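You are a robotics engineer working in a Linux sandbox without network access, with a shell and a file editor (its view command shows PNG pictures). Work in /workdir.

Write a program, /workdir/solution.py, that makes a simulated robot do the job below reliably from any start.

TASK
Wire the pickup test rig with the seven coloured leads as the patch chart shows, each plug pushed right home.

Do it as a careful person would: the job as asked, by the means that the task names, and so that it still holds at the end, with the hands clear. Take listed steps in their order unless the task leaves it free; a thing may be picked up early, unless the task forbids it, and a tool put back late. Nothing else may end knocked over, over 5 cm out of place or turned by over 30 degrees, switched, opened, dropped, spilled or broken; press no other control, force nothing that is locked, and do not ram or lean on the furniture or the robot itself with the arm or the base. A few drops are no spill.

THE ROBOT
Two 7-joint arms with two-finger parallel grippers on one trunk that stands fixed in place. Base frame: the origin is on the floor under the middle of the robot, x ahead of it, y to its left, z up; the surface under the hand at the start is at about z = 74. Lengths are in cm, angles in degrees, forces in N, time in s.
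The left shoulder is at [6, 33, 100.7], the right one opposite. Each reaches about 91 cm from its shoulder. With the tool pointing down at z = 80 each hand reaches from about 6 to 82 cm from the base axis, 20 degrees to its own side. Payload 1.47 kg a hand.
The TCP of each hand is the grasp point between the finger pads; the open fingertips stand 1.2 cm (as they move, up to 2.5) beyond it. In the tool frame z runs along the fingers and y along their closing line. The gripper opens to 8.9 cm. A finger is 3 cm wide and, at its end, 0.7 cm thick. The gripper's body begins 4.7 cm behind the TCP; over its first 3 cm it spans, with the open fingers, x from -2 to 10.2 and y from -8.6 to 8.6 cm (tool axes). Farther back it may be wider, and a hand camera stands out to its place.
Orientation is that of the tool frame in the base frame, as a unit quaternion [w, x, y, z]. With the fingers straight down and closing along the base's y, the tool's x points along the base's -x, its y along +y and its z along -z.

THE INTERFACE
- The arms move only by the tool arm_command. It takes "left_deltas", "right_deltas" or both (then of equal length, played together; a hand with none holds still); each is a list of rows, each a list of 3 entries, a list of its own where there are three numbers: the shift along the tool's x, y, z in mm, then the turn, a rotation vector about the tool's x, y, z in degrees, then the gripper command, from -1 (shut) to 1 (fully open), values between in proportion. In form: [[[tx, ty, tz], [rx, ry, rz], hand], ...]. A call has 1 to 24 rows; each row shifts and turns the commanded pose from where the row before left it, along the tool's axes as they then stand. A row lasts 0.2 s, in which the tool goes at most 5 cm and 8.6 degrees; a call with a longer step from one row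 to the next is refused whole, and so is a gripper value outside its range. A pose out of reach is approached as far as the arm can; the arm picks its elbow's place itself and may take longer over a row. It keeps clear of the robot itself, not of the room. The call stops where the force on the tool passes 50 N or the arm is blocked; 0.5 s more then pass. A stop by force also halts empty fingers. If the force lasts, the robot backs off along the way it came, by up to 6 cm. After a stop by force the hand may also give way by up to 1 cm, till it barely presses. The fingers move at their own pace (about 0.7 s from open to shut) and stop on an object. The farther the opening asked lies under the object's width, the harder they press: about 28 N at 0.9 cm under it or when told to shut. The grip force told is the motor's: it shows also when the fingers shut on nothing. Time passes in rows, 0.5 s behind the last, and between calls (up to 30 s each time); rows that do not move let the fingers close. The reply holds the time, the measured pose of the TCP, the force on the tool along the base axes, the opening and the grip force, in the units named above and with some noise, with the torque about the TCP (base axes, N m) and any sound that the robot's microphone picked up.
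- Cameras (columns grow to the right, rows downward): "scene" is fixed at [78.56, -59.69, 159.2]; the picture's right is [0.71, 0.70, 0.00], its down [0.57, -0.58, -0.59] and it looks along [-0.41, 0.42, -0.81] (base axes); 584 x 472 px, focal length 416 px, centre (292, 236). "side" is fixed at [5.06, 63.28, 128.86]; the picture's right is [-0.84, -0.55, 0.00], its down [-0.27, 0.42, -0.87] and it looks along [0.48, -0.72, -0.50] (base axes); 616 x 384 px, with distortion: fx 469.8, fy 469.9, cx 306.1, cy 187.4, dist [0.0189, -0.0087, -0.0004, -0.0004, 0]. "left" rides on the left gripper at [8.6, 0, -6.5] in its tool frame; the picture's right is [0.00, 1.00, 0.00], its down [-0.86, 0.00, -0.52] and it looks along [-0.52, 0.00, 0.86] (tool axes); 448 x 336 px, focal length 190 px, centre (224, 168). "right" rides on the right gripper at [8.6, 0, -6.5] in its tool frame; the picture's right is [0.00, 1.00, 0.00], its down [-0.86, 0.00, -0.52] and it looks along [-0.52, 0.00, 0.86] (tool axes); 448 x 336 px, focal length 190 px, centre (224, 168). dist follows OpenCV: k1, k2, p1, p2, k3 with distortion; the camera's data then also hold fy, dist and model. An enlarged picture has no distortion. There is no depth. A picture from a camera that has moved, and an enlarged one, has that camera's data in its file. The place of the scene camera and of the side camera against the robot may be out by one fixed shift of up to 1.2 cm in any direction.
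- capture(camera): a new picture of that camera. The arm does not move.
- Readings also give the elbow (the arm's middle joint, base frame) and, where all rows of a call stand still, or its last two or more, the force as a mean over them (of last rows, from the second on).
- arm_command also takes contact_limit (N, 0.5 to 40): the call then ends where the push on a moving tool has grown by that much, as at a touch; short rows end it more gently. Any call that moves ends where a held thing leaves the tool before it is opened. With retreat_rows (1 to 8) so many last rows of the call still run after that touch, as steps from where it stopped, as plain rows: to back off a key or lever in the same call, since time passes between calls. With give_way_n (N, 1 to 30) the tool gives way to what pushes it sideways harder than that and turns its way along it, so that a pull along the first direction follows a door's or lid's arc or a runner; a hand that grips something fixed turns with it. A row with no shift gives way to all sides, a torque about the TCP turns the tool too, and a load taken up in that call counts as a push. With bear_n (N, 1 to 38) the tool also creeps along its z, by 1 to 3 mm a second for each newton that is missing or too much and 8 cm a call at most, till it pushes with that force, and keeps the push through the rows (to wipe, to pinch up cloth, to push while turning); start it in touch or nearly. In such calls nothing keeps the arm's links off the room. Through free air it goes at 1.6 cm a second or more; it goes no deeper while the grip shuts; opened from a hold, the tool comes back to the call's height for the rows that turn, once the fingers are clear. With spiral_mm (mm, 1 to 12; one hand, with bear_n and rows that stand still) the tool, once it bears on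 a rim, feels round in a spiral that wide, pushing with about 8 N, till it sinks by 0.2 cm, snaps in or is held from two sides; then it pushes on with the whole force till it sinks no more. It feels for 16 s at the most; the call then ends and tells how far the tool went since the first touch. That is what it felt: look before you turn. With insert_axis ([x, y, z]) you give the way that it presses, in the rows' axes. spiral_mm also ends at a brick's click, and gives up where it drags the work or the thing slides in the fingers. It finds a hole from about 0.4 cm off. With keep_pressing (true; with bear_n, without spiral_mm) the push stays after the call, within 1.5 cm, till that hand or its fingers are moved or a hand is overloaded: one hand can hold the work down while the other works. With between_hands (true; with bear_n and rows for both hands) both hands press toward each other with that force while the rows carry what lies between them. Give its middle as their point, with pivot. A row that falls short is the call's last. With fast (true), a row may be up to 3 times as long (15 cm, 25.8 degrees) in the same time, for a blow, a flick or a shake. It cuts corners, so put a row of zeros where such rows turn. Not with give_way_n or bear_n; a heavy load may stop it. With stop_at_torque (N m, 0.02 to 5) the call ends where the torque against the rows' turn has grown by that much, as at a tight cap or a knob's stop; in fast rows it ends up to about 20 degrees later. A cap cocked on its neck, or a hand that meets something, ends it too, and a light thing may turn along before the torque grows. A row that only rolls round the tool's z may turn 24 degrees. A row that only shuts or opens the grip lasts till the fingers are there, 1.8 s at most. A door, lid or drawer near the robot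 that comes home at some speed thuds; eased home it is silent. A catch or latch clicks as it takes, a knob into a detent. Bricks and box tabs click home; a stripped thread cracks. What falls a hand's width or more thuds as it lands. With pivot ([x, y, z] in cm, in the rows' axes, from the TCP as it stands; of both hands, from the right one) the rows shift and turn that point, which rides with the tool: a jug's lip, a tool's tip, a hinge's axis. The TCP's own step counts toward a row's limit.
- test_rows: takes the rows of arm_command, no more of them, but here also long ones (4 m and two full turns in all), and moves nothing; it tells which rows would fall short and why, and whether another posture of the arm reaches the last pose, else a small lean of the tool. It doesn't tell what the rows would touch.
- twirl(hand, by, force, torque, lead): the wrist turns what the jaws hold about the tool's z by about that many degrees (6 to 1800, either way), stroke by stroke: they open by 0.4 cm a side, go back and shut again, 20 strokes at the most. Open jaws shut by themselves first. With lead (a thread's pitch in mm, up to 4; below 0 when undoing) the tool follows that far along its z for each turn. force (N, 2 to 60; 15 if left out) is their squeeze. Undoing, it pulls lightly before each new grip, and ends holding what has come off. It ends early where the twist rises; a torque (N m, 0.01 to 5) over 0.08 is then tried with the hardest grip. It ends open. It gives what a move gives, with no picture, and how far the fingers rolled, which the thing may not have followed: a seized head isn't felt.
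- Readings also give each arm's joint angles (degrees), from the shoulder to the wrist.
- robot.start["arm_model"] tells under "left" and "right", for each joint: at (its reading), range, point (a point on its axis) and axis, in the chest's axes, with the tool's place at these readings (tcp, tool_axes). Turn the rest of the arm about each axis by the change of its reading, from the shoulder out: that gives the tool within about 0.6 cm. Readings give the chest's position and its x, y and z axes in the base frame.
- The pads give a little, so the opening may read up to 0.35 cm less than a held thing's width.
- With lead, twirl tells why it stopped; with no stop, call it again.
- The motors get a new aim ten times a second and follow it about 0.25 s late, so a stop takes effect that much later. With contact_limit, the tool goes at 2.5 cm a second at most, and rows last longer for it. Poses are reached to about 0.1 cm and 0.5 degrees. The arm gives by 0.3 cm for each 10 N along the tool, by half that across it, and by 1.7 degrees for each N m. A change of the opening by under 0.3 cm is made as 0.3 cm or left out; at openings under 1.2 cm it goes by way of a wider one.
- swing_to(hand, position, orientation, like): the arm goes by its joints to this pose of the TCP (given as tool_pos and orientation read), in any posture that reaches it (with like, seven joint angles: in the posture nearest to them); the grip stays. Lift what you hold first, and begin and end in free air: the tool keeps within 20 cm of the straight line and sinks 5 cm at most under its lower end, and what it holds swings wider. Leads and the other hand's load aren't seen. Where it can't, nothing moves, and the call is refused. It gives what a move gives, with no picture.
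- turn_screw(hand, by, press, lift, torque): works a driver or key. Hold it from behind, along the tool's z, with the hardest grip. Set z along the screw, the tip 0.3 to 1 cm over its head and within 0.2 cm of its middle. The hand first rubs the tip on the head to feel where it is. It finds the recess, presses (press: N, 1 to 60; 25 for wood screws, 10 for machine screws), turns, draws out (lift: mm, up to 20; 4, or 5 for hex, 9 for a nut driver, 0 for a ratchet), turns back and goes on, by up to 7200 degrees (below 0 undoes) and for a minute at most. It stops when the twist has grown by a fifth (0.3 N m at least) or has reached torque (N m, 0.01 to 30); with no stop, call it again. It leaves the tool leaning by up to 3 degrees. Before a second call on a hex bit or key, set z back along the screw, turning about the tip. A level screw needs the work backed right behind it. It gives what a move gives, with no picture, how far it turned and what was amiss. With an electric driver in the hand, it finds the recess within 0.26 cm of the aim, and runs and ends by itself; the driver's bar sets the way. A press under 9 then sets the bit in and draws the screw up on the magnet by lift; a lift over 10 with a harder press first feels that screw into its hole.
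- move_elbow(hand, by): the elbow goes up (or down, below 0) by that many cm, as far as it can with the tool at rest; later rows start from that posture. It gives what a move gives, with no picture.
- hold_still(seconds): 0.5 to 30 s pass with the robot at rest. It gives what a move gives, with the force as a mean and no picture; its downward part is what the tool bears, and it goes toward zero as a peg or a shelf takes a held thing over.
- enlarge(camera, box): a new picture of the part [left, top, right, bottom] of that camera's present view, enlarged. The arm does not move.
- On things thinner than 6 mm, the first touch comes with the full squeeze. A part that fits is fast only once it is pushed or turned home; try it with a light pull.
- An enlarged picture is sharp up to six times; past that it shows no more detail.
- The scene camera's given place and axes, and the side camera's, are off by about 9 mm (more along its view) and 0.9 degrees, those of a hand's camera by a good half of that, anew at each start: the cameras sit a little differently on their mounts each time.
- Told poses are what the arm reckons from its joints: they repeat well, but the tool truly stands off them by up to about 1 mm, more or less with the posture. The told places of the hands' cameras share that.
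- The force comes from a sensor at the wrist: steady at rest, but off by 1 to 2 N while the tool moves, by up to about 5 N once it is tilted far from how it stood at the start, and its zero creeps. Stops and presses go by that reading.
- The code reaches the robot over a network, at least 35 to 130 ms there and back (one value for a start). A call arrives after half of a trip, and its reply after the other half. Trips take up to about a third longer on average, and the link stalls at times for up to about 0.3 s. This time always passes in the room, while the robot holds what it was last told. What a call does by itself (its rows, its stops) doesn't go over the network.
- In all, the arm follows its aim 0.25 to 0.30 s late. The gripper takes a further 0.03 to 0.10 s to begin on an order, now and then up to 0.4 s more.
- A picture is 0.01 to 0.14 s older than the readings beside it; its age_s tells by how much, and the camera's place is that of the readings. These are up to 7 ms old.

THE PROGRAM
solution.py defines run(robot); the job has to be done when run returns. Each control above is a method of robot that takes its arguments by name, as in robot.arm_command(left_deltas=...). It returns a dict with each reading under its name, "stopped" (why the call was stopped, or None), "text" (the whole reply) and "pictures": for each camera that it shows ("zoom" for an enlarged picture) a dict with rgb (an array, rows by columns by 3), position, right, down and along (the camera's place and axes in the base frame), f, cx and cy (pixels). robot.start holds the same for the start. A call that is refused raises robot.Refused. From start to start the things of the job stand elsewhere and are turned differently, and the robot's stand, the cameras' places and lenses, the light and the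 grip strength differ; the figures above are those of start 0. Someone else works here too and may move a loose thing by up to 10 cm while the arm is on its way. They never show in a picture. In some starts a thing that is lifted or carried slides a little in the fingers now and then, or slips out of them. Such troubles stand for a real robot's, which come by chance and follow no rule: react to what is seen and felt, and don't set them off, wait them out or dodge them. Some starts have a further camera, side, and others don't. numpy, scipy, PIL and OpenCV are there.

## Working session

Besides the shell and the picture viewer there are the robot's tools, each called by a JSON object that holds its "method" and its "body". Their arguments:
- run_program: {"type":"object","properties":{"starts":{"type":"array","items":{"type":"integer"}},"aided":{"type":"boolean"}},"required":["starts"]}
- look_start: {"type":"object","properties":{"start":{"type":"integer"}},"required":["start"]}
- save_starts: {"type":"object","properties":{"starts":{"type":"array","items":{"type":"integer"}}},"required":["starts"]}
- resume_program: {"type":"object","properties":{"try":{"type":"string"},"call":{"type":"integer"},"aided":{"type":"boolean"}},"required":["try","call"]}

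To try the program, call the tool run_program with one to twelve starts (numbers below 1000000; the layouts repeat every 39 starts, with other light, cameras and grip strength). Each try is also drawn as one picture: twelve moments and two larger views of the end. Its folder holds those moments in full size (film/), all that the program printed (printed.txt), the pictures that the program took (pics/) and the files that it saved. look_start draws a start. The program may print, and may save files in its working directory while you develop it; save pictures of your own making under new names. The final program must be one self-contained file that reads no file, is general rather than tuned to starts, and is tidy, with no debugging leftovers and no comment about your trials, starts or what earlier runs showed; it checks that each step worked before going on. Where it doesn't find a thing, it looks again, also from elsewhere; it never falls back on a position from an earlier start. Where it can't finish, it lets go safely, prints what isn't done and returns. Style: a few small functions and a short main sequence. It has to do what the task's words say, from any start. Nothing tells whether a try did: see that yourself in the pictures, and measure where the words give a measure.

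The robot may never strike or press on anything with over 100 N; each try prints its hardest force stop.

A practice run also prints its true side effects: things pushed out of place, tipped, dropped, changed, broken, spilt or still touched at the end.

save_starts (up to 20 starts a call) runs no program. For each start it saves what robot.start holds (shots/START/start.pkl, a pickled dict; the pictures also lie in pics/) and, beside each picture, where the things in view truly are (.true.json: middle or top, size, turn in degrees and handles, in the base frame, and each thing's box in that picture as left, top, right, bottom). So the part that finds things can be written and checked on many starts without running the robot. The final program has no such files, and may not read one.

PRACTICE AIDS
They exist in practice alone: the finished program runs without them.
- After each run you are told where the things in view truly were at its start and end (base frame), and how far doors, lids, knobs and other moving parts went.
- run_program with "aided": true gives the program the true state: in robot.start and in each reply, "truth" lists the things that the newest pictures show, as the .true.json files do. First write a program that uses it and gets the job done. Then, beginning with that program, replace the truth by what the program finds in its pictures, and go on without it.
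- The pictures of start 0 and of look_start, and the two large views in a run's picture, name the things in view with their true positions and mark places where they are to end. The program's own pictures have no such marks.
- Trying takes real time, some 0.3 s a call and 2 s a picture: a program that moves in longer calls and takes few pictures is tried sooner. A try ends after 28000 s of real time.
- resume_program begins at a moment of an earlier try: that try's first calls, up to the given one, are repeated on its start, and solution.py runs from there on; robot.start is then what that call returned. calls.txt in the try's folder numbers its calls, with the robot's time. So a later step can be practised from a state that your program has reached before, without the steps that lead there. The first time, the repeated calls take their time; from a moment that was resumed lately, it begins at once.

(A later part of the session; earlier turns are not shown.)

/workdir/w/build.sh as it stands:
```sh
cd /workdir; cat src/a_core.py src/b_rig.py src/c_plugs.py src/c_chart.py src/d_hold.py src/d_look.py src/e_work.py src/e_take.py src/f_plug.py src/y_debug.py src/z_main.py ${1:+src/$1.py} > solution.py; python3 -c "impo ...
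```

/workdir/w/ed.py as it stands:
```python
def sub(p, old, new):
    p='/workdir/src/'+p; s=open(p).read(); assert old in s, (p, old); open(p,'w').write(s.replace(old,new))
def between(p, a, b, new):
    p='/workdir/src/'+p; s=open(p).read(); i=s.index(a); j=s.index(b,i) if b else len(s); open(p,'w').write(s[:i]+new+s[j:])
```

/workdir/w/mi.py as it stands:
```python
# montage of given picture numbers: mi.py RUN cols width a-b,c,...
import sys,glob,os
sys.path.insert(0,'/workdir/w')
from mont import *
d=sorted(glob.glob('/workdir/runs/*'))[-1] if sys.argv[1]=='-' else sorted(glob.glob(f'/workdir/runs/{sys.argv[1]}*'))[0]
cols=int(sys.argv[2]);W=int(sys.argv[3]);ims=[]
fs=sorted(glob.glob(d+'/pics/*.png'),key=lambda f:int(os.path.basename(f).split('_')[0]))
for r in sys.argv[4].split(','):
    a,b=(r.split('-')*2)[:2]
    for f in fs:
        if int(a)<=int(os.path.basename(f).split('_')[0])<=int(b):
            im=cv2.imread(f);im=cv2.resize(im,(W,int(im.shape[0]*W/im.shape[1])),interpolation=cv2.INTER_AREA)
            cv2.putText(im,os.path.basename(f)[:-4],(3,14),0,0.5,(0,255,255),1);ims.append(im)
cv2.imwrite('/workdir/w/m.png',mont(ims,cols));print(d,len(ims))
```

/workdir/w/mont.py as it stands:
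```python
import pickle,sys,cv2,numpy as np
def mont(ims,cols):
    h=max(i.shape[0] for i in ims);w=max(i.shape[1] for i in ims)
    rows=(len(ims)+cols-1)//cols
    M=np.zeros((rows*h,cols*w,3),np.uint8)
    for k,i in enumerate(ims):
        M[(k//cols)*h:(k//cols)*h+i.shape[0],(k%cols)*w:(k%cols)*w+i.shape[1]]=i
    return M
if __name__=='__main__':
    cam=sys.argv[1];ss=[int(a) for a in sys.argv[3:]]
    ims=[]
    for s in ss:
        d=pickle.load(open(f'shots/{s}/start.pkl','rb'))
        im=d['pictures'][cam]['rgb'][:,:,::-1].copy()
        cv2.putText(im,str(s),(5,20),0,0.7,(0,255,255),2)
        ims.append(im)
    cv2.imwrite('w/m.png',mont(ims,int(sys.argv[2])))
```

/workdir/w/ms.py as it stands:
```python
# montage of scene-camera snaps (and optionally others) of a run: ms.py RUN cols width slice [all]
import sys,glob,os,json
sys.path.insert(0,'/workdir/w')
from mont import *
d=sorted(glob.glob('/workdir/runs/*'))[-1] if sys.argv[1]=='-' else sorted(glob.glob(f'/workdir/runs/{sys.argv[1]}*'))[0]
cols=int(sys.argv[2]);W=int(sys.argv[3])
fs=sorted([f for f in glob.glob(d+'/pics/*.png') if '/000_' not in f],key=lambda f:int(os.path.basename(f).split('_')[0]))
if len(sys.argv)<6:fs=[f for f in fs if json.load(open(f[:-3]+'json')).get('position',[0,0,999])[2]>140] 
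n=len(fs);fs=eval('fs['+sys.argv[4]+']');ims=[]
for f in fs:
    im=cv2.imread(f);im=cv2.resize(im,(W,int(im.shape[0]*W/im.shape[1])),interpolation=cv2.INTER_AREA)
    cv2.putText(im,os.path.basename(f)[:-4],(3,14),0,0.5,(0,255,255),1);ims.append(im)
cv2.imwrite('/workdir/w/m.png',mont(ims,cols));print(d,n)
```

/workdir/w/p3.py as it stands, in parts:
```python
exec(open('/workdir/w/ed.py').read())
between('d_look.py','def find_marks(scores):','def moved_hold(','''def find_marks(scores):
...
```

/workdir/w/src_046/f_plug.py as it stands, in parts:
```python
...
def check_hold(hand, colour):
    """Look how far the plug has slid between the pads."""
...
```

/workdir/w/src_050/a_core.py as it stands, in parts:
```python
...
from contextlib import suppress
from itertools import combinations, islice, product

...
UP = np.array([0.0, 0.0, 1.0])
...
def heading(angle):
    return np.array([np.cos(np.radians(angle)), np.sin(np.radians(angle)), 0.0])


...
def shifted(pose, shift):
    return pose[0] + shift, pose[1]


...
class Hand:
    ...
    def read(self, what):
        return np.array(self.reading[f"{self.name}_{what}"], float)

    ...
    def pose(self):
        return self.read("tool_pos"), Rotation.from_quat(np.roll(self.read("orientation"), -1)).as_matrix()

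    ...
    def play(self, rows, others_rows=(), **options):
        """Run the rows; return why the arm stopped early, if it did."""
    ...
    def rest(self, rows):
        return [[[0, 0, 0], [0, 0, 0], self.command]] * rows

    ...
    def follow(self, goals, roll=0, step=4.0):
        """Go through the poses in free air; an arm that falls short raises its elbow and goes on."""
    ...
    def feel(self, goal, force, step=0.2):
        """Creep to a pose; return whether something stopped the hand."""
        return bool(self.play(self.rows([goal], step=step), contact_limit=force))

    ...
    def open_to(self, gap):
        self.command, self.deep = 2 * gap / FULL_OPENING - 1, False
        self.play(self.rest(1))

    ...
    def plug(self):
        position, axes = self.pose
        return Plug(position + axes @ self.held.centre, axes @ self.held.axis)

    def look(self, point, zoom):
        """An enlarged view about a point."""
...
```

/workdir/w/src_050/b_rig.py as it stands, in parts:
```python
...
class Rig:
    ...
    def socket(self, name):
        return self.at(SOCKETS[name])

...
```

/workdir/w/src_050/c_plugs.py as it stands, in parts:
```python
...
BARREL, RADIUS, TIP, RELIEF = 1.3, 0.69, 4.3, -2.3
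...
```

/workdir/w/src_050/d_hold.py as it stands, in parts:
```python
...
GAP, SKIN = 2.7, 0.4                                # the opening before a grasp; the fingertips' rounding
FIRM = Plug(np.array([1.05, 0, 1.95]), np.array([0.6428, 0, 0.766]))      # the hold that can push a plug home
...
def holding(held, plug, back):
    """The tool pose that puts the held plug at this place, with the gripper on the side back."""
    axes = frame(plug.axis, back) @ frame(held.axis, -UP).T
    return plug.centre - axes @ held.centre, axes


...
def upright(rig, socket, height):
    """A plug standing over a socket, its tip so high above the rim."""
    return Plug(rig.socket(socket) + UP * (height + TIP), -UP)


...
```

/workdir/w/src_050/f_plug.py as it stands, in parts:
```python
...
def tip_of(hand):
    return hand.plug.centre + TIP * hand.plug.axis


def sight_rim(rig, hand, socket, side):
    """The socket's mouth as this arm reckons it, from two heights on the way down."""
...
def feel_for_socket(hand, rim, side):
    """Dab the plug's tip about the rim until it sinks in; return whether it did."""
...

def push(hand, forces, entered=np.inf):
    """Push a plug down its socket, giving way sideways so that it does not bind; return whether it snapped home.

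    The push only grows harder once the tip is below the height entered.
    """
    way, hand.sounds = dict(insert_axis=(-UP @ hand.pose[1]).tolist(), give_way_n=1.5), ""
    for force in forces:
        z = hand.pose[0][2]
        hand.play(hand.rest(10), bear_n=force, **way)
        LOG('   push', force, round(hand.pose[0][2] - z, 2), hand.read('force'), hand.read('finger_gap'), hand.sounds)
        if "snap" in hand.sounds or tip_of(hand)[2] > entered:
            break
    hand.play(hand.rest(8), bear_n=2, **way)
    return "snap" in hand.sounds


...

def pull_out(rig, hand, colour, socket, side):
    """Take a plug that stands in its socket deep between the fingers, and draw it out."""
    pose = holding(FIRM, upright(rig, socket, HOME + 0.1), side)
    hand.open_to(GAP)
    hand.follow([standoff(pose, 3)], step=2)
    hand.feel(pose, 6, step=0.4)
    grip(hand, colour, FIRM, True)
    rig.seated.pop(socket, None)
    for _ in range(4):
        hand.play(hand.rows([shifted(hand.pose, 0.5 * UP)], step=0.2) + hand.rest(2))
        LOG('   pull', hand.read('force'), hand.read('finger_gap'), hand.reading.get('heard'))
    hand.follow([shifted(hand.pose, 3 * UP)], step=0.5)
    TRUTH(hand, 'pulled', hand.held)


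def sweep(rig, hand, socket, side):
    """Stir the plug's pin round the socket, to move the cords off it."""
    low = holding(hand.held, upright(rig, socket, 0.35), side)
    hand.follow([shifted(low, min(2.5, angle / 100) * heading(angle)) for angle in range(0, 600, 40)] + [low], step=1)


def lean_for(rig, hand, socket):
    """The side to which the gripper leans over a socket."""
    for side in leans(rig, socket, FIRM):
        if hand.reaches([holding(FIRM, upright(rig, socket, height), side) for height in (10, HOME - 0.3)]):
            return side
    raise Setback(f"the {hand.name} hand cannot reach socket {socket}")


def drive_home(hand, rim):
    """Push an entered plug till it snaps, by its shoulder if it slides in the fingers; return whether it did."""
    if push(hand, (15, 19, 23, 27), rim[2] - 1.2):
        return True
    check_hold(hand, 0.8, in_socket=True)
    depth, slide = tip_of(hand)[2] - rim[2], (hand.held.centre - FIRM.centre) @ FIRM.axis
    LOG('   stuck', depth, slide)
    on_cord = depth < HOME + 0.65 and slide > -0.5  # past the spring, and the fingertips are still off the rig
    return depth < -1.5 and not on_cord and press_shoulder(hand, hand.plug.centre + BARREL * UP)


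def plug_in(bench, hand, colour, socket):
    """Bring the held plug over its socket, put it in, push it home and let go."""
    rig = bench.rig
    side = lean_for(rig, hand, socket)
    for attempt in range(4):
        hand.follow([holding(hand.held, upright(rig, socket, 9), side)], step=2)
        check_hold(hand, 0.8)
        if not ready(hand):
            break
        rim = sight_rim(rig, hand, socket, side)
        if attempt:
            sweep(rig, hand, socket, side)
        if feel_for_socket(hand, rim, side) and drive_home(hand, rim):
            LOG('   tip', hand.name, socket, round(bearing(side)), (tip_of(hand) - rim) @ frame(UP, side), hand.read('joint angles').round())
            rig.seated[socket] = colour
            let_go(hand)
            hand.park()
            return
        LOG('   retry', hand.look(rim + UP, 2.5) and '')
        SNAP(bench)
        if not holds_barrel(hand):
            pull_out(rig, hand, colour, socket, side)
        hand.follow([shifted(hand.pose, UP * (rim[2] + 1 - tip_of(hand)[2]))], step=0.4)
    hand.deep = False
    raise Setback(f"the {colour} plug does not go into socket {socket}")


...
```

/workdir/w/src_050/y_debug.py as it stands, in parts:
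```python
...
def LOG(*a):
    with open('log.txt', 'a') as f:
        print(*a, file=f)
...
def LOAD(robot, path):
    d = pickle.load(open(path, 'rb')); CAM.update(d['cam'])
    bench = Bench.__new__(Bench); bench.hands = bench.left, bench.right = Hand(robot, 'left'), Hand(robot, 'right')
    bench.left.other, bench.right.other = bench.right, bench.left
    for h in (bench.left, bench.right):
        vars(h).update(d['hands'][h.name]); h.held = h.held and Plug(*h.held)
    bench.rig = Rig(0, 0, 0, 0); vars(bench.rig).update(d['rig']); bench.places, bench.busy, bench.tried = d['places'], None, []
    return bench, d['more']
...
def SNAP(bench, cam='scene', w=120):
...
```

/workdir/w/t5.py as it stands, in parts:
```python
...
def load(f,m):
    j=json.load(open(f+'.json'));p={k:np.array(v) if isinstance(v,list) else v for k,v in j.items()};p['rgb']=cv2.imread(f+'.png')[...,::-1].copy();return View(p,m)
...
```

```bash
cd /workdir && python3 w/mi.py 046_start64 4 448 579,622-625,660-661,695-696,810-815,830-832,848,852,971,975
```

```text
/workdir/runs/046_start64 19
```

View /workdir/w/m.png

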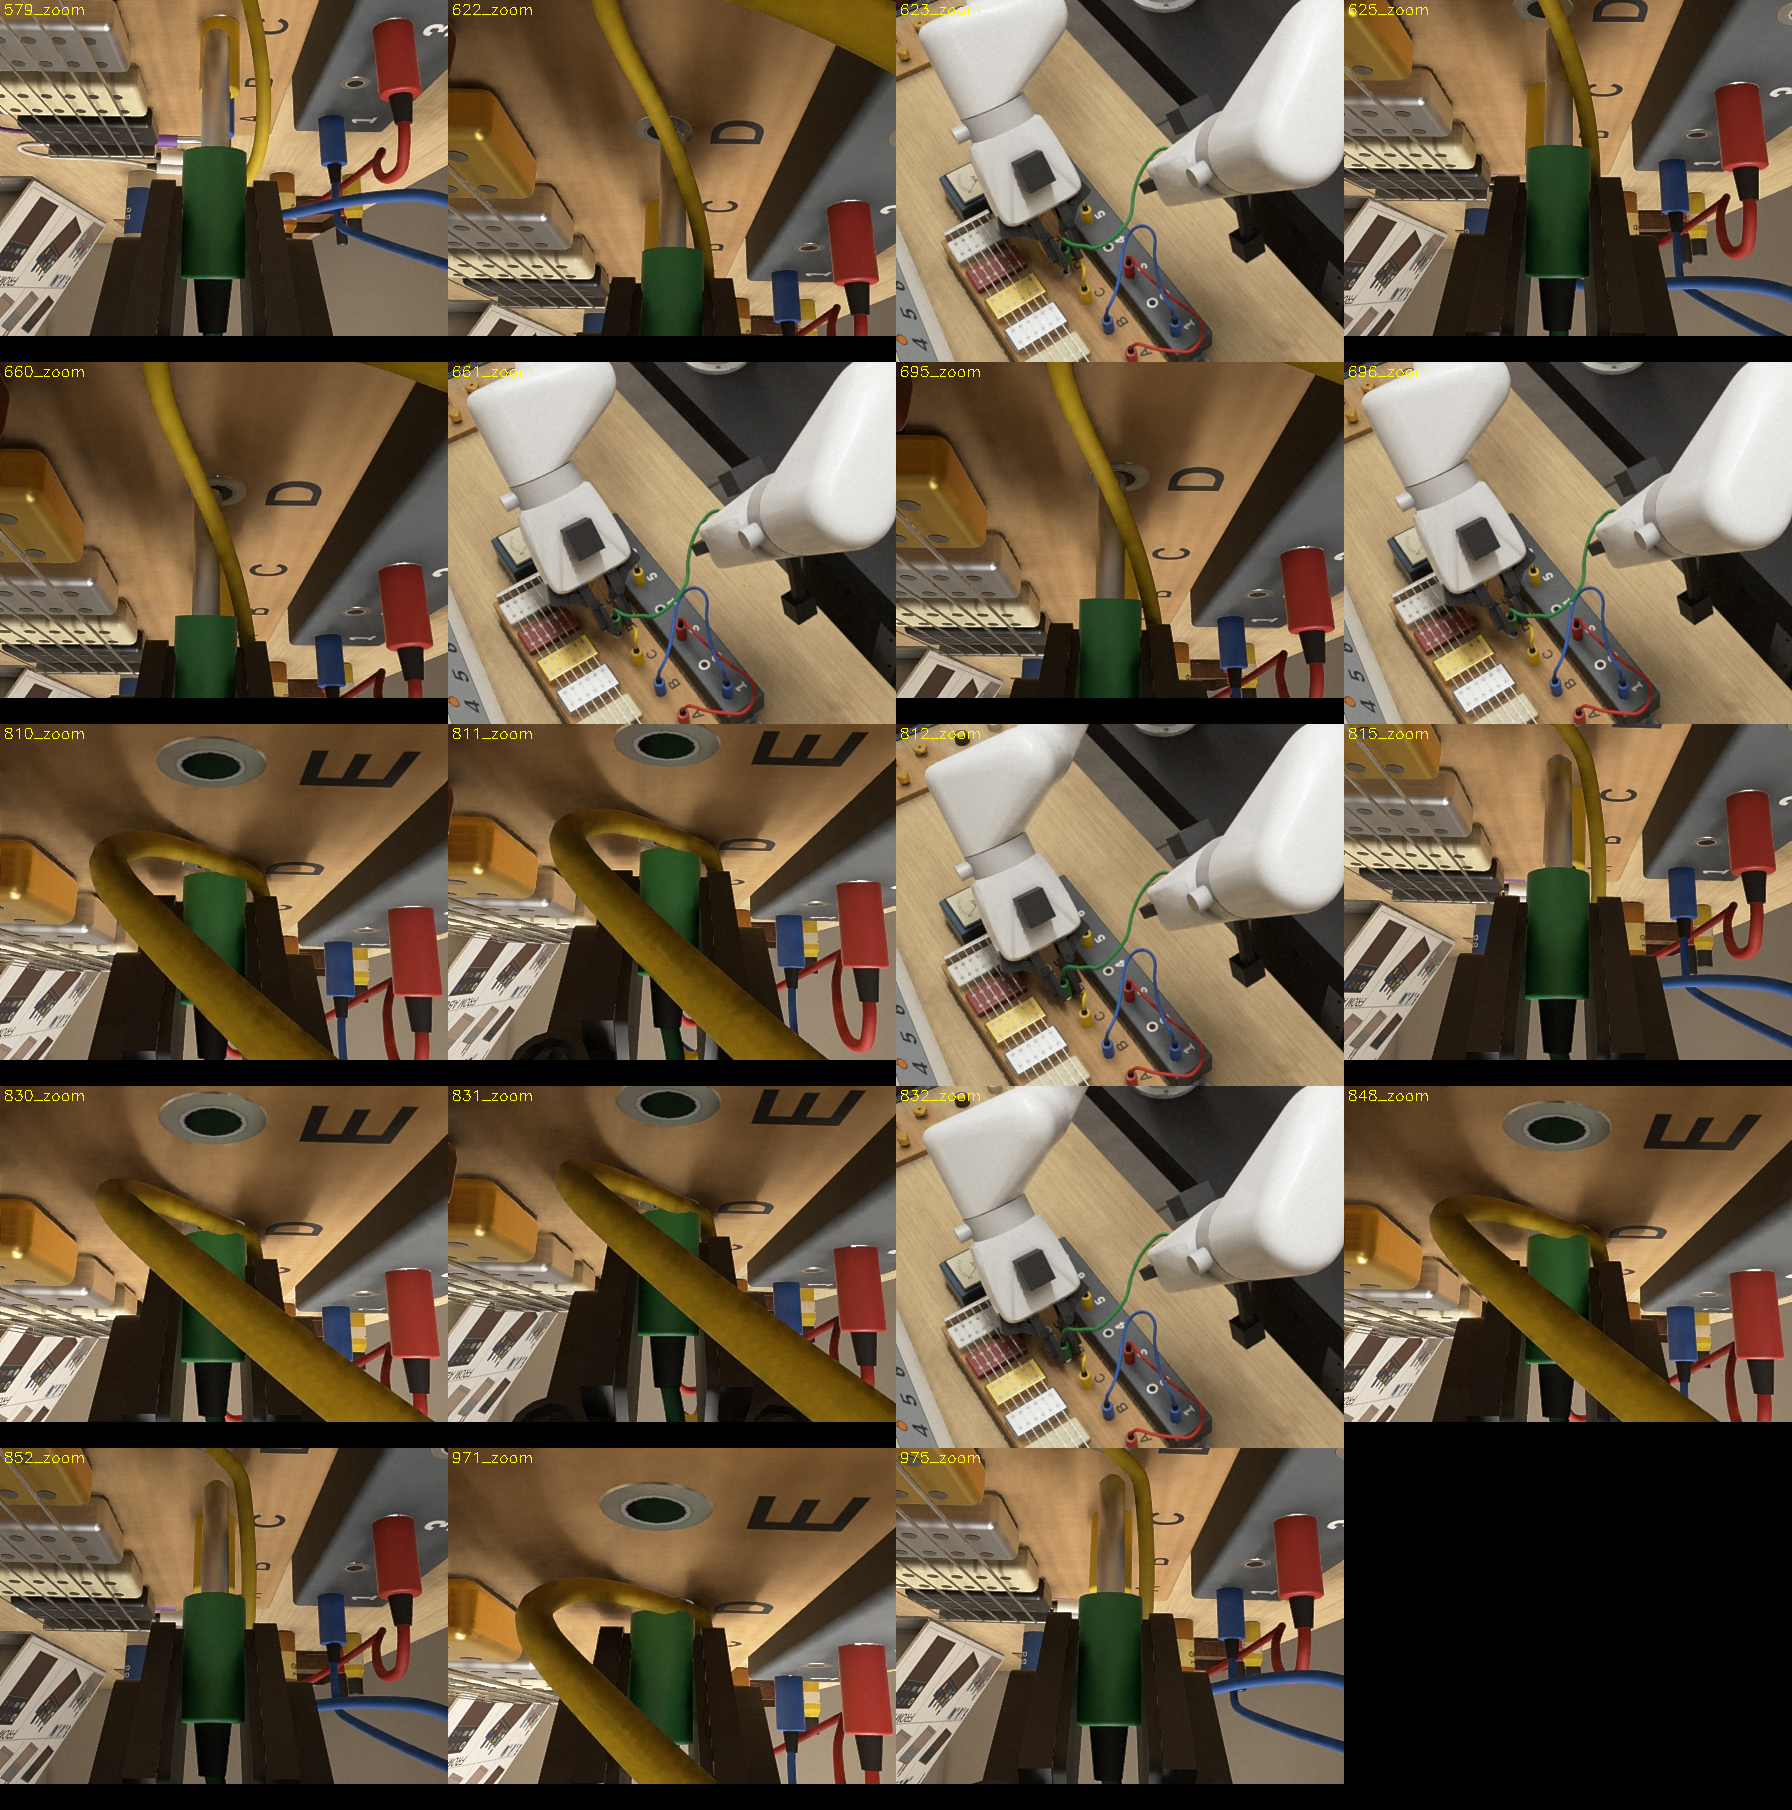

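```bash
cd /workdir && sed -n 560,575p runs/046_start64/calls.txt | tr '\n' ';'; cat > src/z_r3.py <<'E'


def shots(bench, hand, rig, side):
    hand.follow([holding(hand.held, upright(rig, 'D', 13), side)], step=2)
    hand.look(rig.socket('D') + UP, 1.6)
    SNAP(bench, w=60)

def run(robot):
    bench, _ = LOAD(robot, '/workdir/runs/046_start64/state_748.4.pkl')
    rig, hand = bench.rig, bench.right
    for h in bench.hands:
        h.command, h.held, h.deep = -1, FIRM, True
    side = lean_for(rig, hand, 'D')
    shots(bench, hand, rig, side)
    low = holding(hand.held, upright(rig, 'D', 0.3), side)
    for angle, length in ((200, 5), (-135, 6), (0, 2.7), (-45, 4)):
        way = rig.axes @ heading(angle)
        hand.follow([shifted(low, 13 * UP - 1.5 * way), shifted(low, -1.5 * way)], step=2)
        LOG(angle, hand.feel(shifted(low, length * way), 5, step=0.4), hand.read('force'), (hand.pose[0] - low[0]) @ way)
        hand.look(tip_of(hand) + UP, 1.6)
        hand.follow([low], step=1)
        hand.look(tip_of(hand) + UP, 1.6)
        shots(bench, hand, rig, side)
E
sh w/build.sh z_r3
```

```text
560 913.6 s arm_command;561 914.9 s arm_command;562 916.3 s arm_command;563 917.7 s arm_command;564 919.1 s arm_command;565 920.3 s arm_command;566 921.7 s arm_command;567 923.1 s arm_command;568 924.5 s arm_command;569 924.6 s enlarge;570 924.7 s enlarge;571 926.1 s arm_command;572 926.2 s enlarge;573 931.7 s arm_command;574 933.7 s arm_command;575 935.3 s arm_command;
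```

{"method": "resume_program", "body": {"try": "046_start64", "call": 567}}

```text
start 64: the program ran to its end; ended at 971 s after 36 calls; force stops 0; side effects: tr green lead a is still touched; tr green lead b is still touched; picture: runs/052_start64/film.png
truly, at the start (base frame, cm): green patch lead middle [34.3, 43.8, 74.3]; green plug middle [42.6, 49.2, 74.7], turned -69.0 degrees; green plug middle [44.1, 45.3, 74.7], turned -69.0 degrees; red patch lead middle [26.1, 23.0, 74.2]; red plug middle [33.0, 30.2, 74.7], turned -56.0 degrees; red plug middle [35.4, 26.7, 74.7], turned -56.0 degrees; white patch lead middle [62.3, 44.5, 74.3]; white plug middle [53.2, 48.6, 74.7], turned 78.0 degrees; white plug middle [52.3, 44.5, 74.7], turned 78.0 degrees; purple patch lead middle [62.4, 35.7, 74.3]; purple plug middle [52.9, 38.3, 74.7], turned 87.0 degrees; purple plug middle [52.6, 34.1, 74.7], turned 87.0 degrees; blue patch lead middle [27.0, -24.6, 74.3]; blue plug middle [34.9, -18.6, 74.7], turned -65.0 degrees; blue plug middle [36.7, -22.4, 74.7], turned -65.0 degrees; orange patch lead middle [33.0, -36.2, 74.3]
truly, at the end (base frame, cm): green patch lead middle [45.4, 15.5, 99.2]; green plug middle [49.3, 8.6, 94.3], turned 170.0 degrees; green plug middle [37.1, 15.9, 94.4], turned 7.0 degrees; red patch lead middle [43.6, 22.8, 81.7]; red plug middle [49.2, 23.8, 78.1], turned 167.0 degrees; red plug middle [43.0, 13.8, 78.1], turned 40.0 degrees; white patch lead middle [62.3, 44.5, 74.3]; white plug middle [53.2, 48.6, 74.7], turned 78.0 degrees; white plug middle [52.3, 44.5, 74.7], turned 78.0 degrees; purple patch lead middle [62.4, 35.7, 74.3]; purple plug middle [52.9, 38.3, 74.7], turned 87.0 degrees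; purple plug middle [52.6, 34.1, 74.7], turned 87.0 degrees; blue patch lead middle [43.7, 17.6, 84.1]; blue plug middle [43.0, 23.7, 78.1], turned 16.0 degrees; blue plug middle [49.2, 18.8, 78.1], turned -171.0 degrees; orange patch lead middle [33.0, -36.2, 74.3]
```

```bash
cd /workdir && cat runs/052_start64/log.txt; python3 w/ms.py 052_start64 4 448 "[2,3,4,5,6,7,8,9,10,11,12,13,14,15,16,17,0,1]" all 2>/dev/null || python3 w/ms.py 052_start64 4 448 ":" all
```

```text
200 False [-0.3 -0.4 -0.3] 4.953122518320525
-135 False [-0.1 -0.5 -0.1] 6.01318263050977
0 False [-0.3 -0.2 -0.1] 2.747172905406444
-45 False [-0.6 -0.1 -0.1] 4.050496580793933
/workdir/runs/052_start64 18
```

View /workdir/w/m.png

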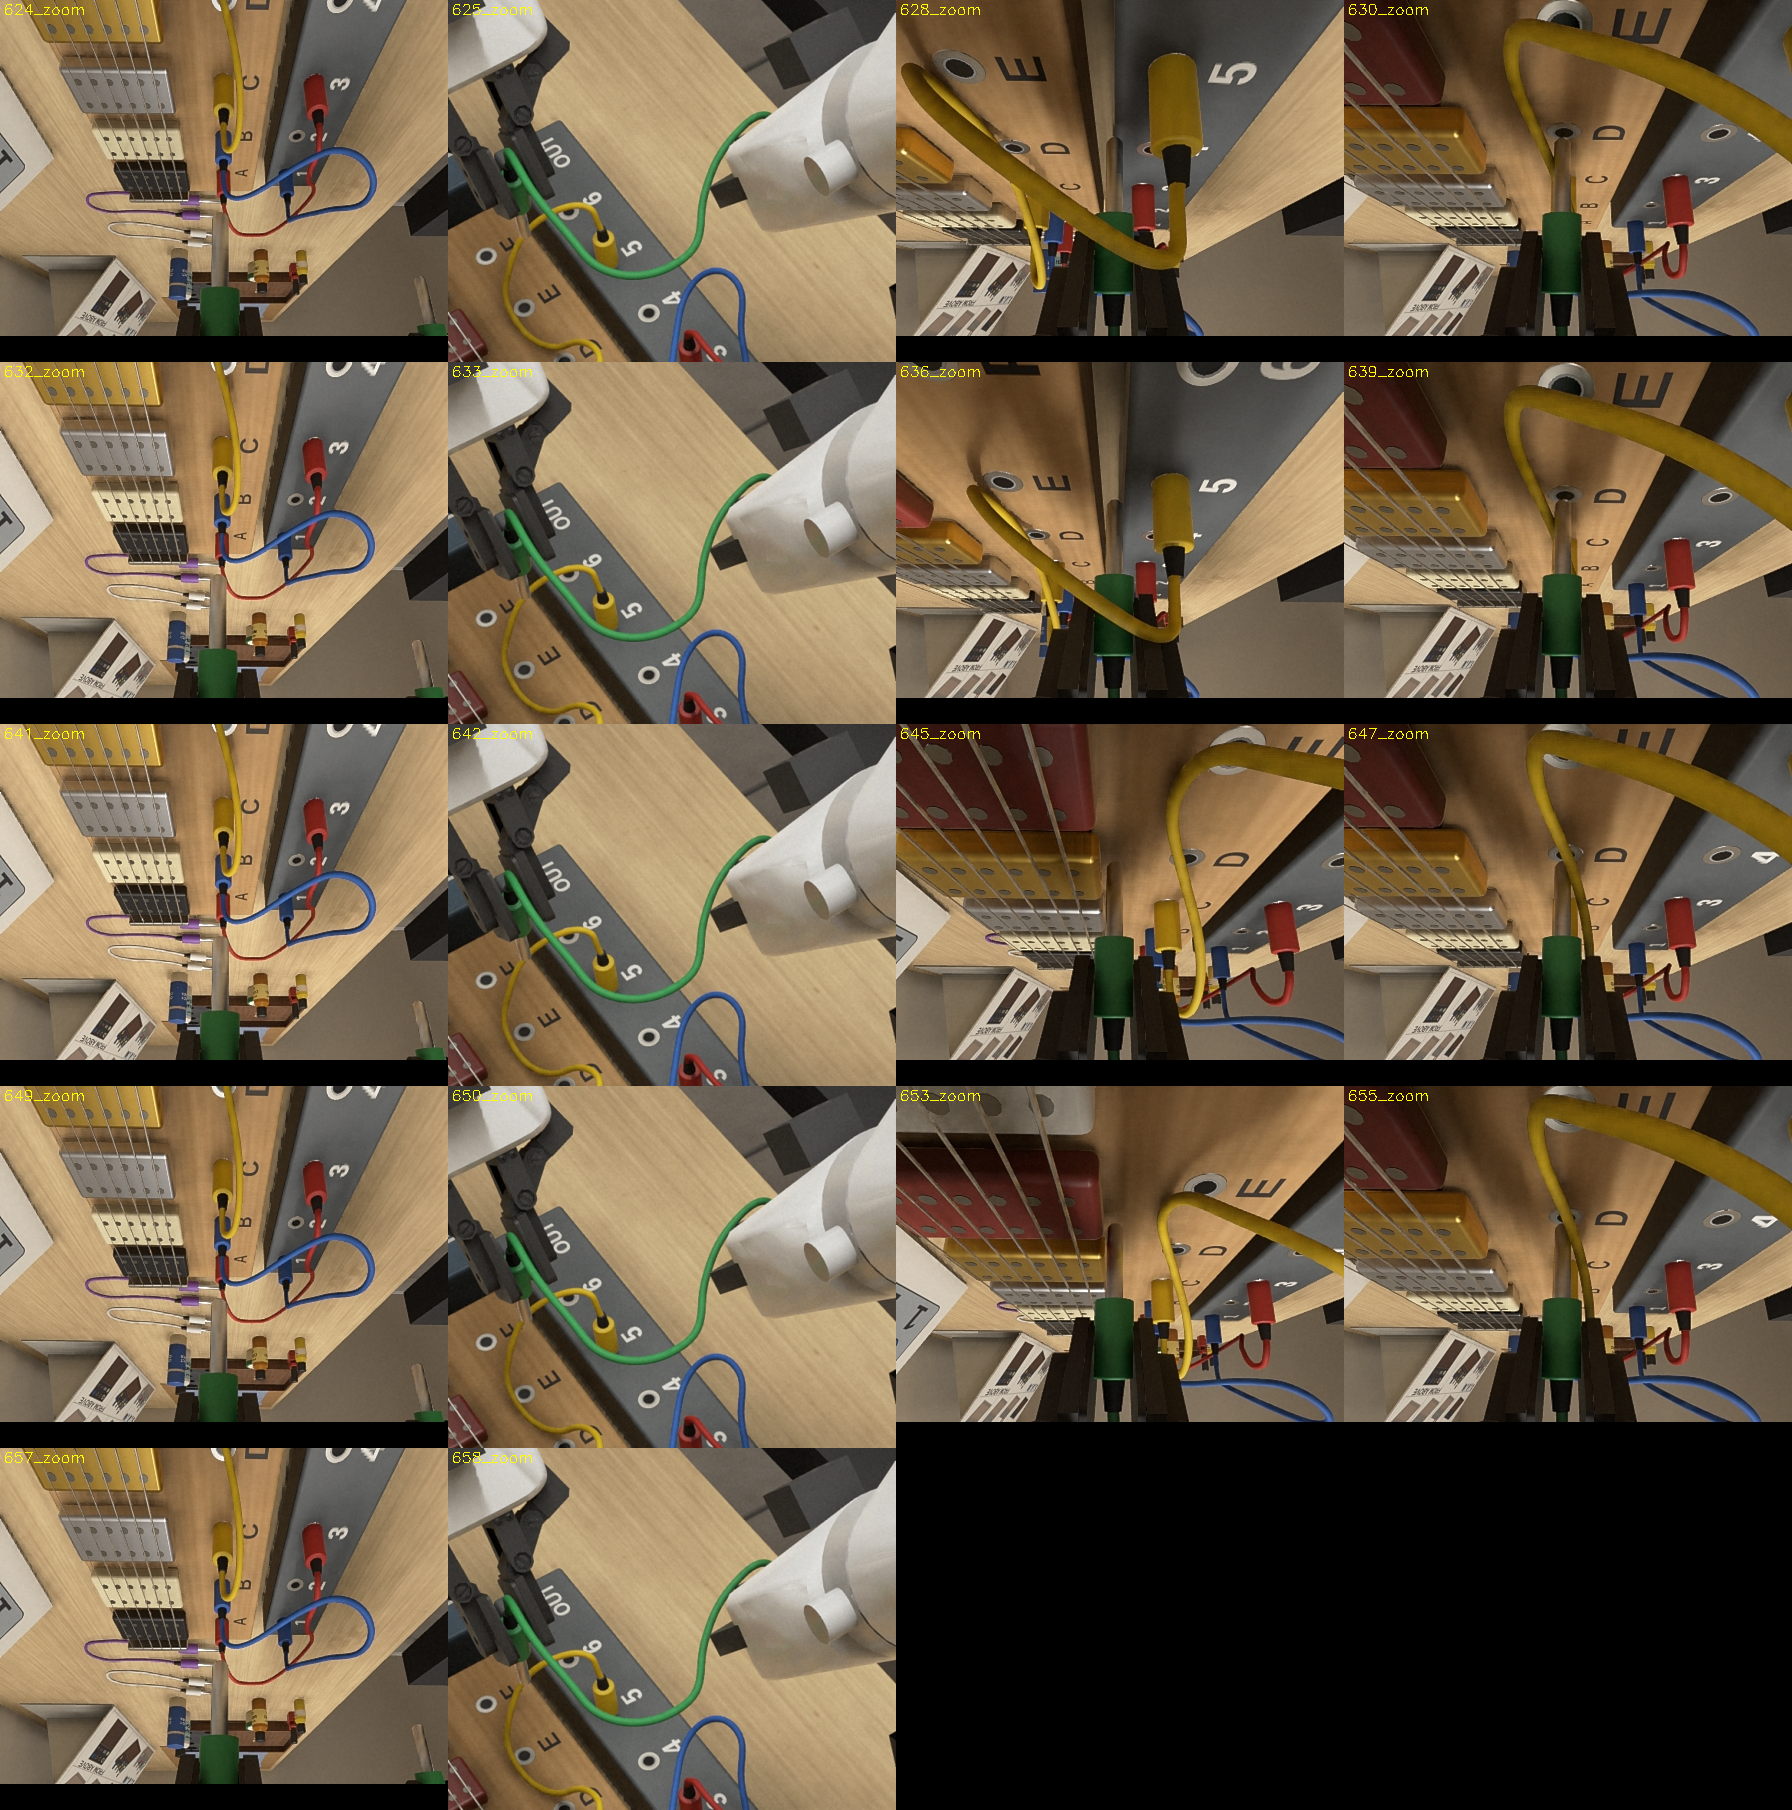

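```bash
cd /workdir && python3 - <<'E'
exec(open('/workdir/w/ed.py').read())
between('f_plug.py','def push(hand','def pull_out','''def push(hand, forces, harder=lambda: True):
    """Push a plug down its socket, giving way sideways so that it does not bind; return whether it snapped home.

    The push goes through the forces while harder() allows it, and is tried once more gently.
    """
    way, hand.sounds = dict(insert_axis=(-UP @ hand.pose[1]).tolist(), give_way_n=1.5), ""
    for force in chain(forces[:1], takewhile(lambda _: harder(), forces[1:]), [17]):
        z = hand.pose[0][2]
        hand.play(hand.rest(10), bear_n=force, **way)
        LOG('   push', force, round(hand.pose[0][2] - z, 2), hand.read('force'), hand.read('finger_gap'), hand.sounds)
        if "snap" in hand.sounds:
            break
    hand.play(hand.rest(8), bear_n=2, **way)
    return "snap" in hand.sounds


def press_shoulder(hand, top, forces):
    """Pinch a plug that stands in its socket by the strain relief and push on its barrel; return whether it snapped."""
    for lift in (0.7, 1.2, 1.7):
        hand.open_to(GAP - 0.5)
        pinch = top + lift * UP - hand.pose[1] @ [1.0, 0, 2.1], hand.pose[1]
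        hand.follow([shifted(hand.pose, UP * (pinch[0] - hand.pose[0])[2]), pinch], step=1)
        hand.open_to(0)
        if hand.read("finger_gap") < 1.0:
            return push(hand, forces)
    return False


''')
between('f_plug.py','def drive_home','def plug_in','''def drive_home(hand, rim):
    """Push an entered plug till it snaps, by its shoulder if it slides in the fingers; return whether it did.

    Only the socket's spring calls for a hard push: what holds the plug up beyond that is a cord.
    """
    def on_spring():
        return -2.45 < tip_of(hand)[2] - rim[2] < -1.3

    if push(hand, (15, 19, 23, 27), on_spring):
        return True
    check_hold(hand, 0.8, in_socket=True)
    depth, slide = tip_of(hand)[2] - rim[2], (hand.held.centre - FIRM.centre) @ FIRM.axis
    LOG('   stuck', depth, slide)
    return depth < -1.3 and press_shoulder(hand, hand.plug.centre + BARREL * UP, (16, 22, 28) if on_spring() else (16,))


''')
sub('a_core.py','from itertools import combinations, islice, product','from itertools import chain, combinations, islice, product, takewhile')
E
cat > src/z_r3.py <<'E'


def run(robot):
    bench, _ = LOAD(robot, '/workdir/runs/046_start64/state_748.4.pkl')
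    rig, hand = bench.rig, bench.right
    for h in bench.hands:
        h.command, h.held, h.deep = -1, FIRM, True
    side = lean_for(rig, hand, 'D')
    for angle in (180, 225, 270, 315, 0, 45, 135):
        hand.follow([holding(hand.held, upright(rig, 'D', 9), side)], step=2)
        check_hold(hand, 0.8)
        rim = sight_rim(rig, hand, 'D', side)
        low = holding(hand.held, upright(rig, 'D', 0.4), side)
        way = 2.6 * rig.axes @ heading(angle)
        hand.follow([shifted(low, 9 * UP), shifted(low, 9 * UP + way), shifted(low, way), low], step=1.5)
        hand.look(tip_of(hand) + UP, 2)
        ok = feel_for_socket(hand, rim, side) and push(hand, (15, 19, 23, 27), lambda: -2.45 < tip_of(hand)[2] - rim[2] < -1.3)
        LOG('ANGLE', angle, ok, tip_of(hand)[2] - rim[2])
        hand.look(rim + UP, 3)
        hand.follow([shifted(hand.pose, UP * (rim[2] + 1 - tip_of(hand)[2]))], step=0.4)
E
sh w/build.sh z_r3
```

```text
(no output)
```

{"method": "resume_program", "body": {"try": "046_start64", "call": 567}}

```text
start 64: the program ran to its end; ended at 1149 s after 142 calls; force stops 0; side effects: tr green lead a is still touched; tr green lead b is still touched; picture: runs/053_start64/film.png
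truly, at the start (base frame, cm): green patch lead middle [34.3, 43.8, 74.3]; green plug middle [42.6, 49.2, 74.7], turned -69.0 degrees; green plug middle [44.1, 45.3, 74.7], turned -69.0 degrees; red patch lead middle [26.1, 23.0, 74.2]; red plug middle [33.0, 30.2, 74.7], turned -56.0 degrees; red plug middle [35.4, 26.7, 74.7], turned -56.0 degrees; white patch lead middle [62.3, 44.5, 74.3]; white plug middle [53.2, 48.6, 74.7], turned 78.0 degrees; white plug middle [52.3, 44.5, 74.7], turned 78.0 degrees; purple patch lead middle [62.4, 35.7, 74.3]; purple plug middle [52.9, 38.3, 74.7], turned 87.0 degrees; purple plug middle [52.6, 34.1, 74.7], turned 87.0 degrees; blue patch lead middle [27.0, -24.6, 74.3]; blue plug middle [34.9, -18.6, 74.7], turned -65.0 degrees; blue plug middle [36.7, -22.4, 74.7], turned -65.0 degrees; orange patch lead middle [33.0, -36.2, 74.3]
truly, at the end (base frame, cm): green patch lead middle [45.2, 14.4, 93.7]; green plug middle [49.1, 8.8, 82.2], turned 166.0 degrees; green plug middle [37.1, 15.9, 94.4], turned 7.0 degrees; red patch lead middle [43.6, 22.8, 81.7]; red plug middle [49.2, 23.8, 78.1], turned 167.0 degrees; red plug middle [43.0, 13.8, 78.1], turned 40.0 degrees; white patch lead middle [62.3, 44.5, 74.3]; white plug middle [53.2, 48.6, 74.7], turned 78.0 degrees; white plug middle [52.3, 44.5, 74.7], turned 78.0 degrees; purple patch lead middle [62.4, 35.7, 74.3]; purple plug middle [52.9, 38.3, 74.7], turned 87.0 degrees; purple plug middle [52.6, 34.1, 74.7], turned 87.0 degrees; blue patch lead middle [43.7, 17.6, 84.1]; blue plug middle [43.0, 23.7, 78.1], turned 16.0 degrees; blue plug middle [49.2, 18.8, 78.1], turned -171.0 degrees; orange patch lead middle [33.0, -36.2, 74.3]
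```

```bash
cd /workdir && grep -v "marks\|ring" runs/053_start64/log.txt | cut -c1-150; python3 w/ms.py 053_start64 4 448 ":" all >/dev/null; python3 - <<'E'
import glob,os,sys
sys.path.insert(0,'/workdir/w')
from mont import *
fs=sorted([f for f in glob.glob('/workdir/runs/053_start64/pics/*.png') if '/000_' not in f],key=lambda f:int(os.path.basename(f).split('_')[0]))
fs=[f for i,f in enumerate(fs) if i%6>=4]
cv2.imwrite('/workdir/w/m.png',mont([cv2.imread(f) for f in fs],4))
E
```

```text
   hold right [-0.14 -0.06 -0.   -0.08]
   probes 5 [[-0.21,-0.1,-0.32],[0.07,-0.07,-0.17],[-0.4,-0.13,-0.47],[-0.33,0.06,-0.17],[-0.24,-0.16,-1.1]]
   push 15 -0.95 [-0.1 -2.4 13.4] 1.35 
   push 19 -1.11 [-1.1 -3.2 18.3] 1.35 snap
ANGLE 180 True -3.1436491650091796
   hold right [-0.14 -0.06 -0.   -0.08]
   probes 1 [[-0.2,-0.06,-1.11]]
   push 15 -0.92 [-1.2 -1.5 13.5] 1.35 
   push 19 -1.05 [-1.6 -2.1 18.6] 1.35 snap
ANGLE 225 True -3.074952501136721
   hold right [-0.14 -0.06 -0.   -0.08]
   probes 1 [[-0.19,-0.09,-1.19]]
   push 15 -0.88 [-1.1 -1.4 14.6] 1.35 
   push 19 -1.02 [-1.  -1.1 17.2] 1.35 snap
ANGLE 270 True -3.084259158767267
   hold right [-0.14 -0.06 -0.   -0.08]
   probes 1 [[-0.16,-0.06,-1.18]]
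   push 15 -0.9 [-1.4 -1.7 13.3] 1.35 
   push 19 -0.72 [-0.5 -0.5 17.3] 1.35 
   push 17 0.0 [-0.2 -0.3 17.2] 1.35 
ANGLE 315 False -2.7859692022337583
   hold right [-0.04 -0.06 -0.   -0.07]
   probes 3 [[-0.1,-0.09,-0.12],[-0.4,0.02,0.01],[0.07,-0.07,-1.08]]
   push 15 -0.89 [-2.8 -1.8 14.5] 1.41 
   push 19 -0.74 [-2.1 -2.1 17.6] 1.41 
   push 17 -0.01 [-0.7 -0.3 16.8] 1.41 
ANGLE 0 False -2.703558658712396
   hold right [-0.02 -0.06 -0.01 -0.08]
   probes 3 [[-0.12,-0.12,-0.14],[-0.35,0.02,-0.04],[0.09,-0.04,-1.13]]
   push 15 -0.87 [-2.2 -1.6 15.2] 1.41 
   push 19 -0.72 [-1.9 -1.2 19. ] 1.41 
   push 17 0.0 [-1.3 -0.7 17.3] 1.41 
ANGLE 45 False -2.716126039072961
   hold right [0.05 0.01 0.   0.01]
   probes 1 [[0.09,-0.08,-1.14]]
   push 15 -0.92 [-2.4 -1.5 14.6] 1.41 
   push 19 -0.68 [-2.3 -0.3 19. ] 1.41 
   push 17 -0.01 [-1.6  0.3 17. ] 1.41 
ANGLE 135 False -2.733296628704707
```

View /workdir/w/m.png

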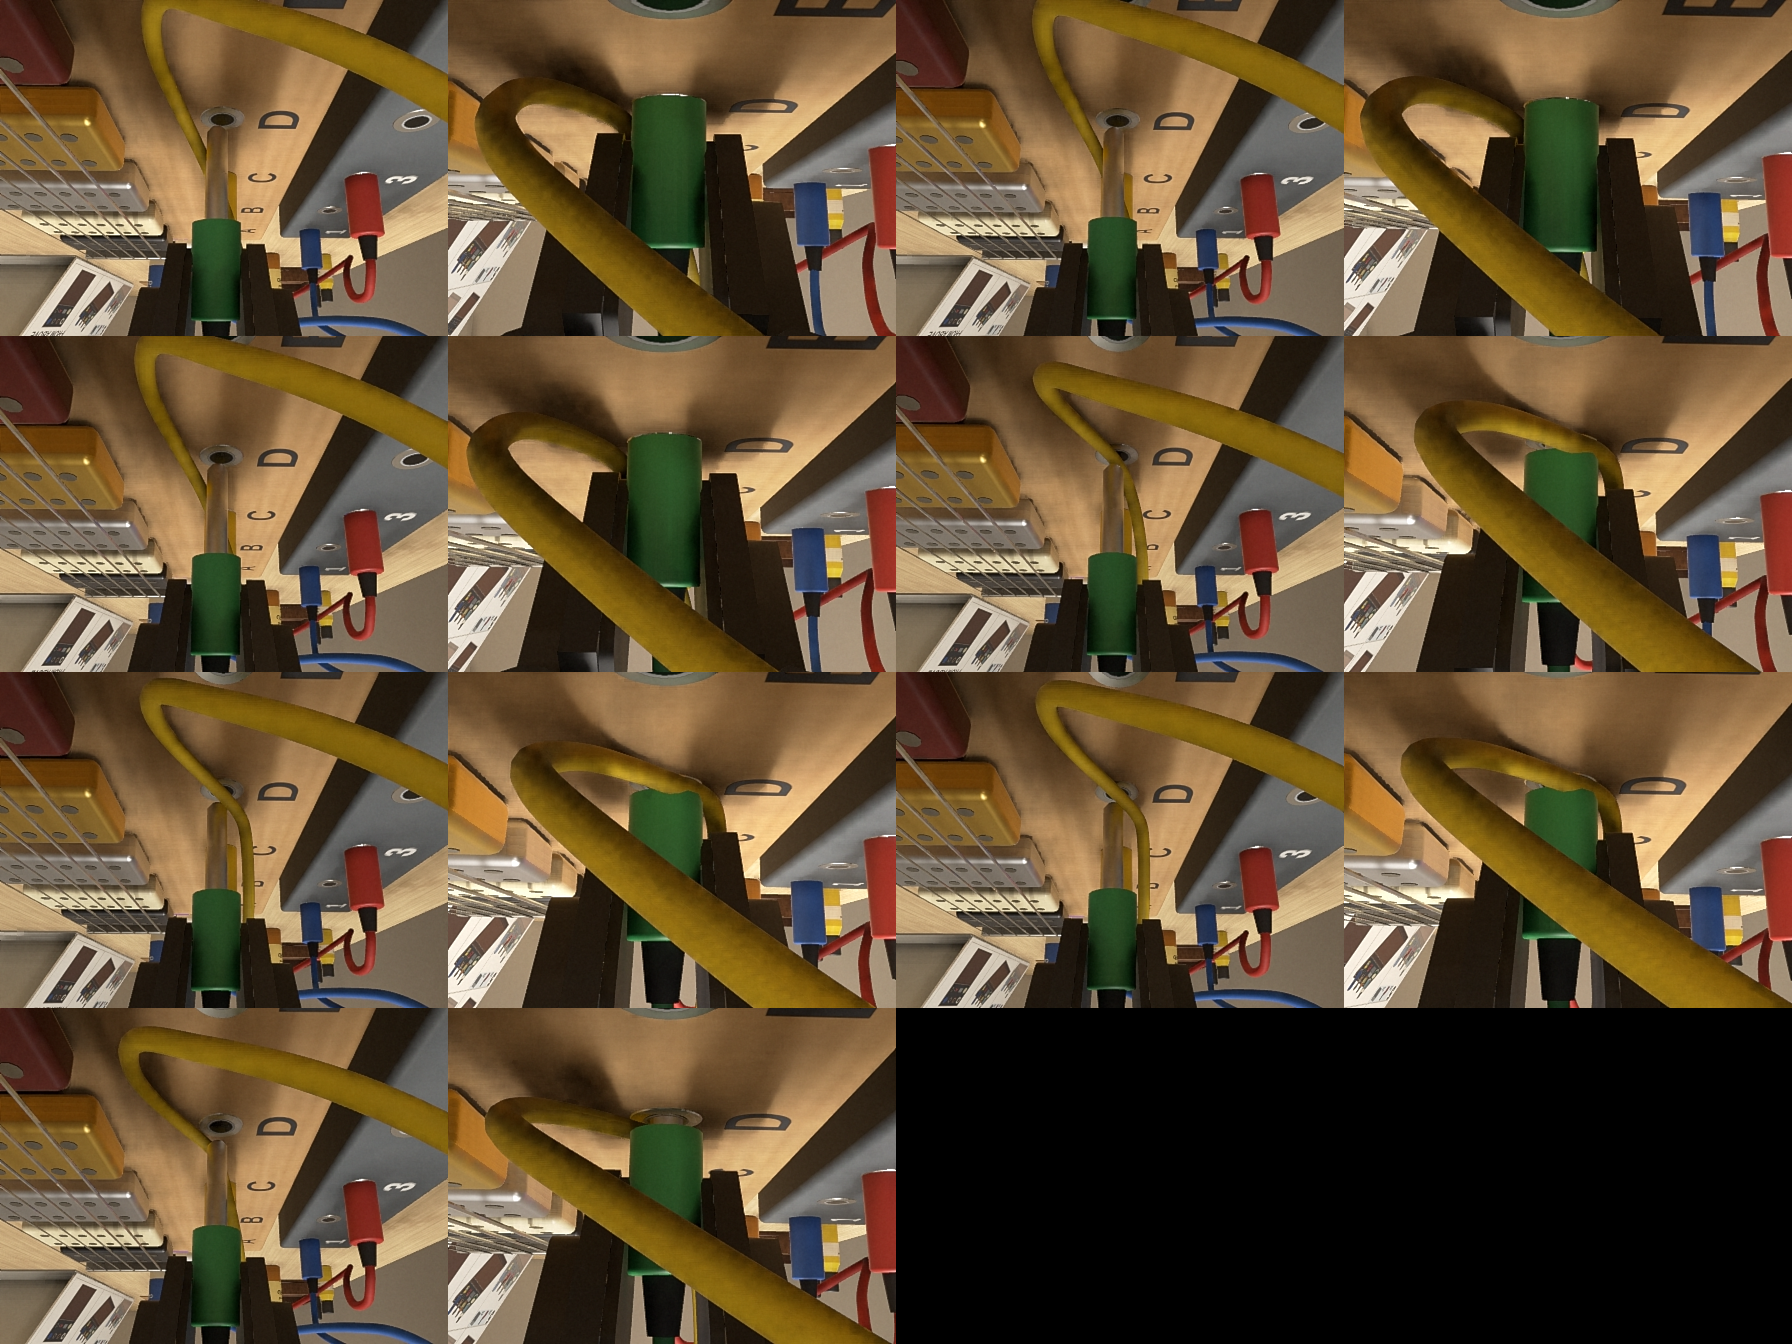

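```bash
cd /workdir && python3 - <<'E'
exec(open('/workdir/w/ed.py').read())
between('f_plug.py','def sweep(','def lean_for','''def slip_in(rig, hand, socket, side, angle):
    """Come down beside the socket and draw the pin across it, so that a cord over it is pushed aside."""
    low, aside = holding(hand.held, upright(rig, socket, 0.35), side), rig.axes @ heading(angle)
    hand.follow([shifted(low, out * aside + height * UP) for out, height in ((0, 9), (2.8, 9), (2.8, 0), (-2, 0), (0, 0))], step=1.5)


''')
between('f_plug.py','def drive_home','def plug_in','''def drive_home(hand, rim):
    """Push an entered plug till it snaps, by its shoulder if it slides in the fingers; return whether it did.

    Only the socket's spring calls for a hard push: what holds the plug up beyond that is a cord.
    """
    def on_spring():
        return -2.45 < tip_of(hand)[2] - rim[2] < -1.3

    if push(hand, (15, 19, 23, 27), on_spring):
        return True
    check_hold(hand, 0.8, in_socket=True)
    depth, slide = tip_of(hand)[2] - rim[2], (hand.held.centre - FIRM.centre) @ FIRM.axis
    LOG('   stuck', depth, slide)
    if on_spring():
        return press_shoulder(hand, (16, 22, 28))
    return depth < -1.3 and slide < -0.4 and press_shoulder(hand, (16,))


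''')
sub('f_plug.py','def press_shoulder(hand, top, forces):','def press_shoulder(hand, forces):')
sub('f_plug.py','''    for lift in (0.7, 1.2, 1.7):
''','''    top = hand.plug.centre + BARREL * UP
    for lift in (0.7, 1.2, 1.7):
''')
sub('f_plug.py','for attempt in range(4):','for approach in (None, 225, 45, 315, 135):')
sub('f_plug.py','''        if attempt:
            sweep(rig, hand, socket, side)''','''        if approach:
            slip_in(rig, hand, socket, side, approach)''')
sub('f_plug.py','''            rig.seated[socket] = colour
''','''            rig.seated[socket] = colour
            LOG('   base', hand.look(rim + 1.2 * UP, 3.01) and '')
''')
E
sh w/build.sh; cat > w/mb.py <<'E'
# montage of the base pictures of runs: mb.py RUN
import sys,glob,os,json
sys.path.insert(0,'/workdir/w')
from mont import *
ims=[]
for d in sorted(glob.glob(f'/workdir/runs/{sys.argv[1]}*')):
    fs=sorted([f for f in glob.glob(d+'/pics/*.png') if '/000_' not in f],key=lambda f:int(os.path.basename(f).split('_')[0]))
    row=[]
    for f in fs:
        j=json.load(open(f[:-3]+'json'))
        if 571<j.get('f',0)<574:
            im=cv2.imread(f)[50:170,164:284][::-1,::-1].copy();cv2.putText(im,d.split('start')[1]+':'+os.path.basename(f).split('_')[0],(2,11),0,0.4,(0,255,255),1);row.append(im)
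    row+= [np.zeros((120,120,3),np.uint8)]*((-len(row))%14);ims+=row
cv2.imwrite('/workdir/w/m.png',mont(ims,14));print(len(ims))
E
```

```text
(no output)
```

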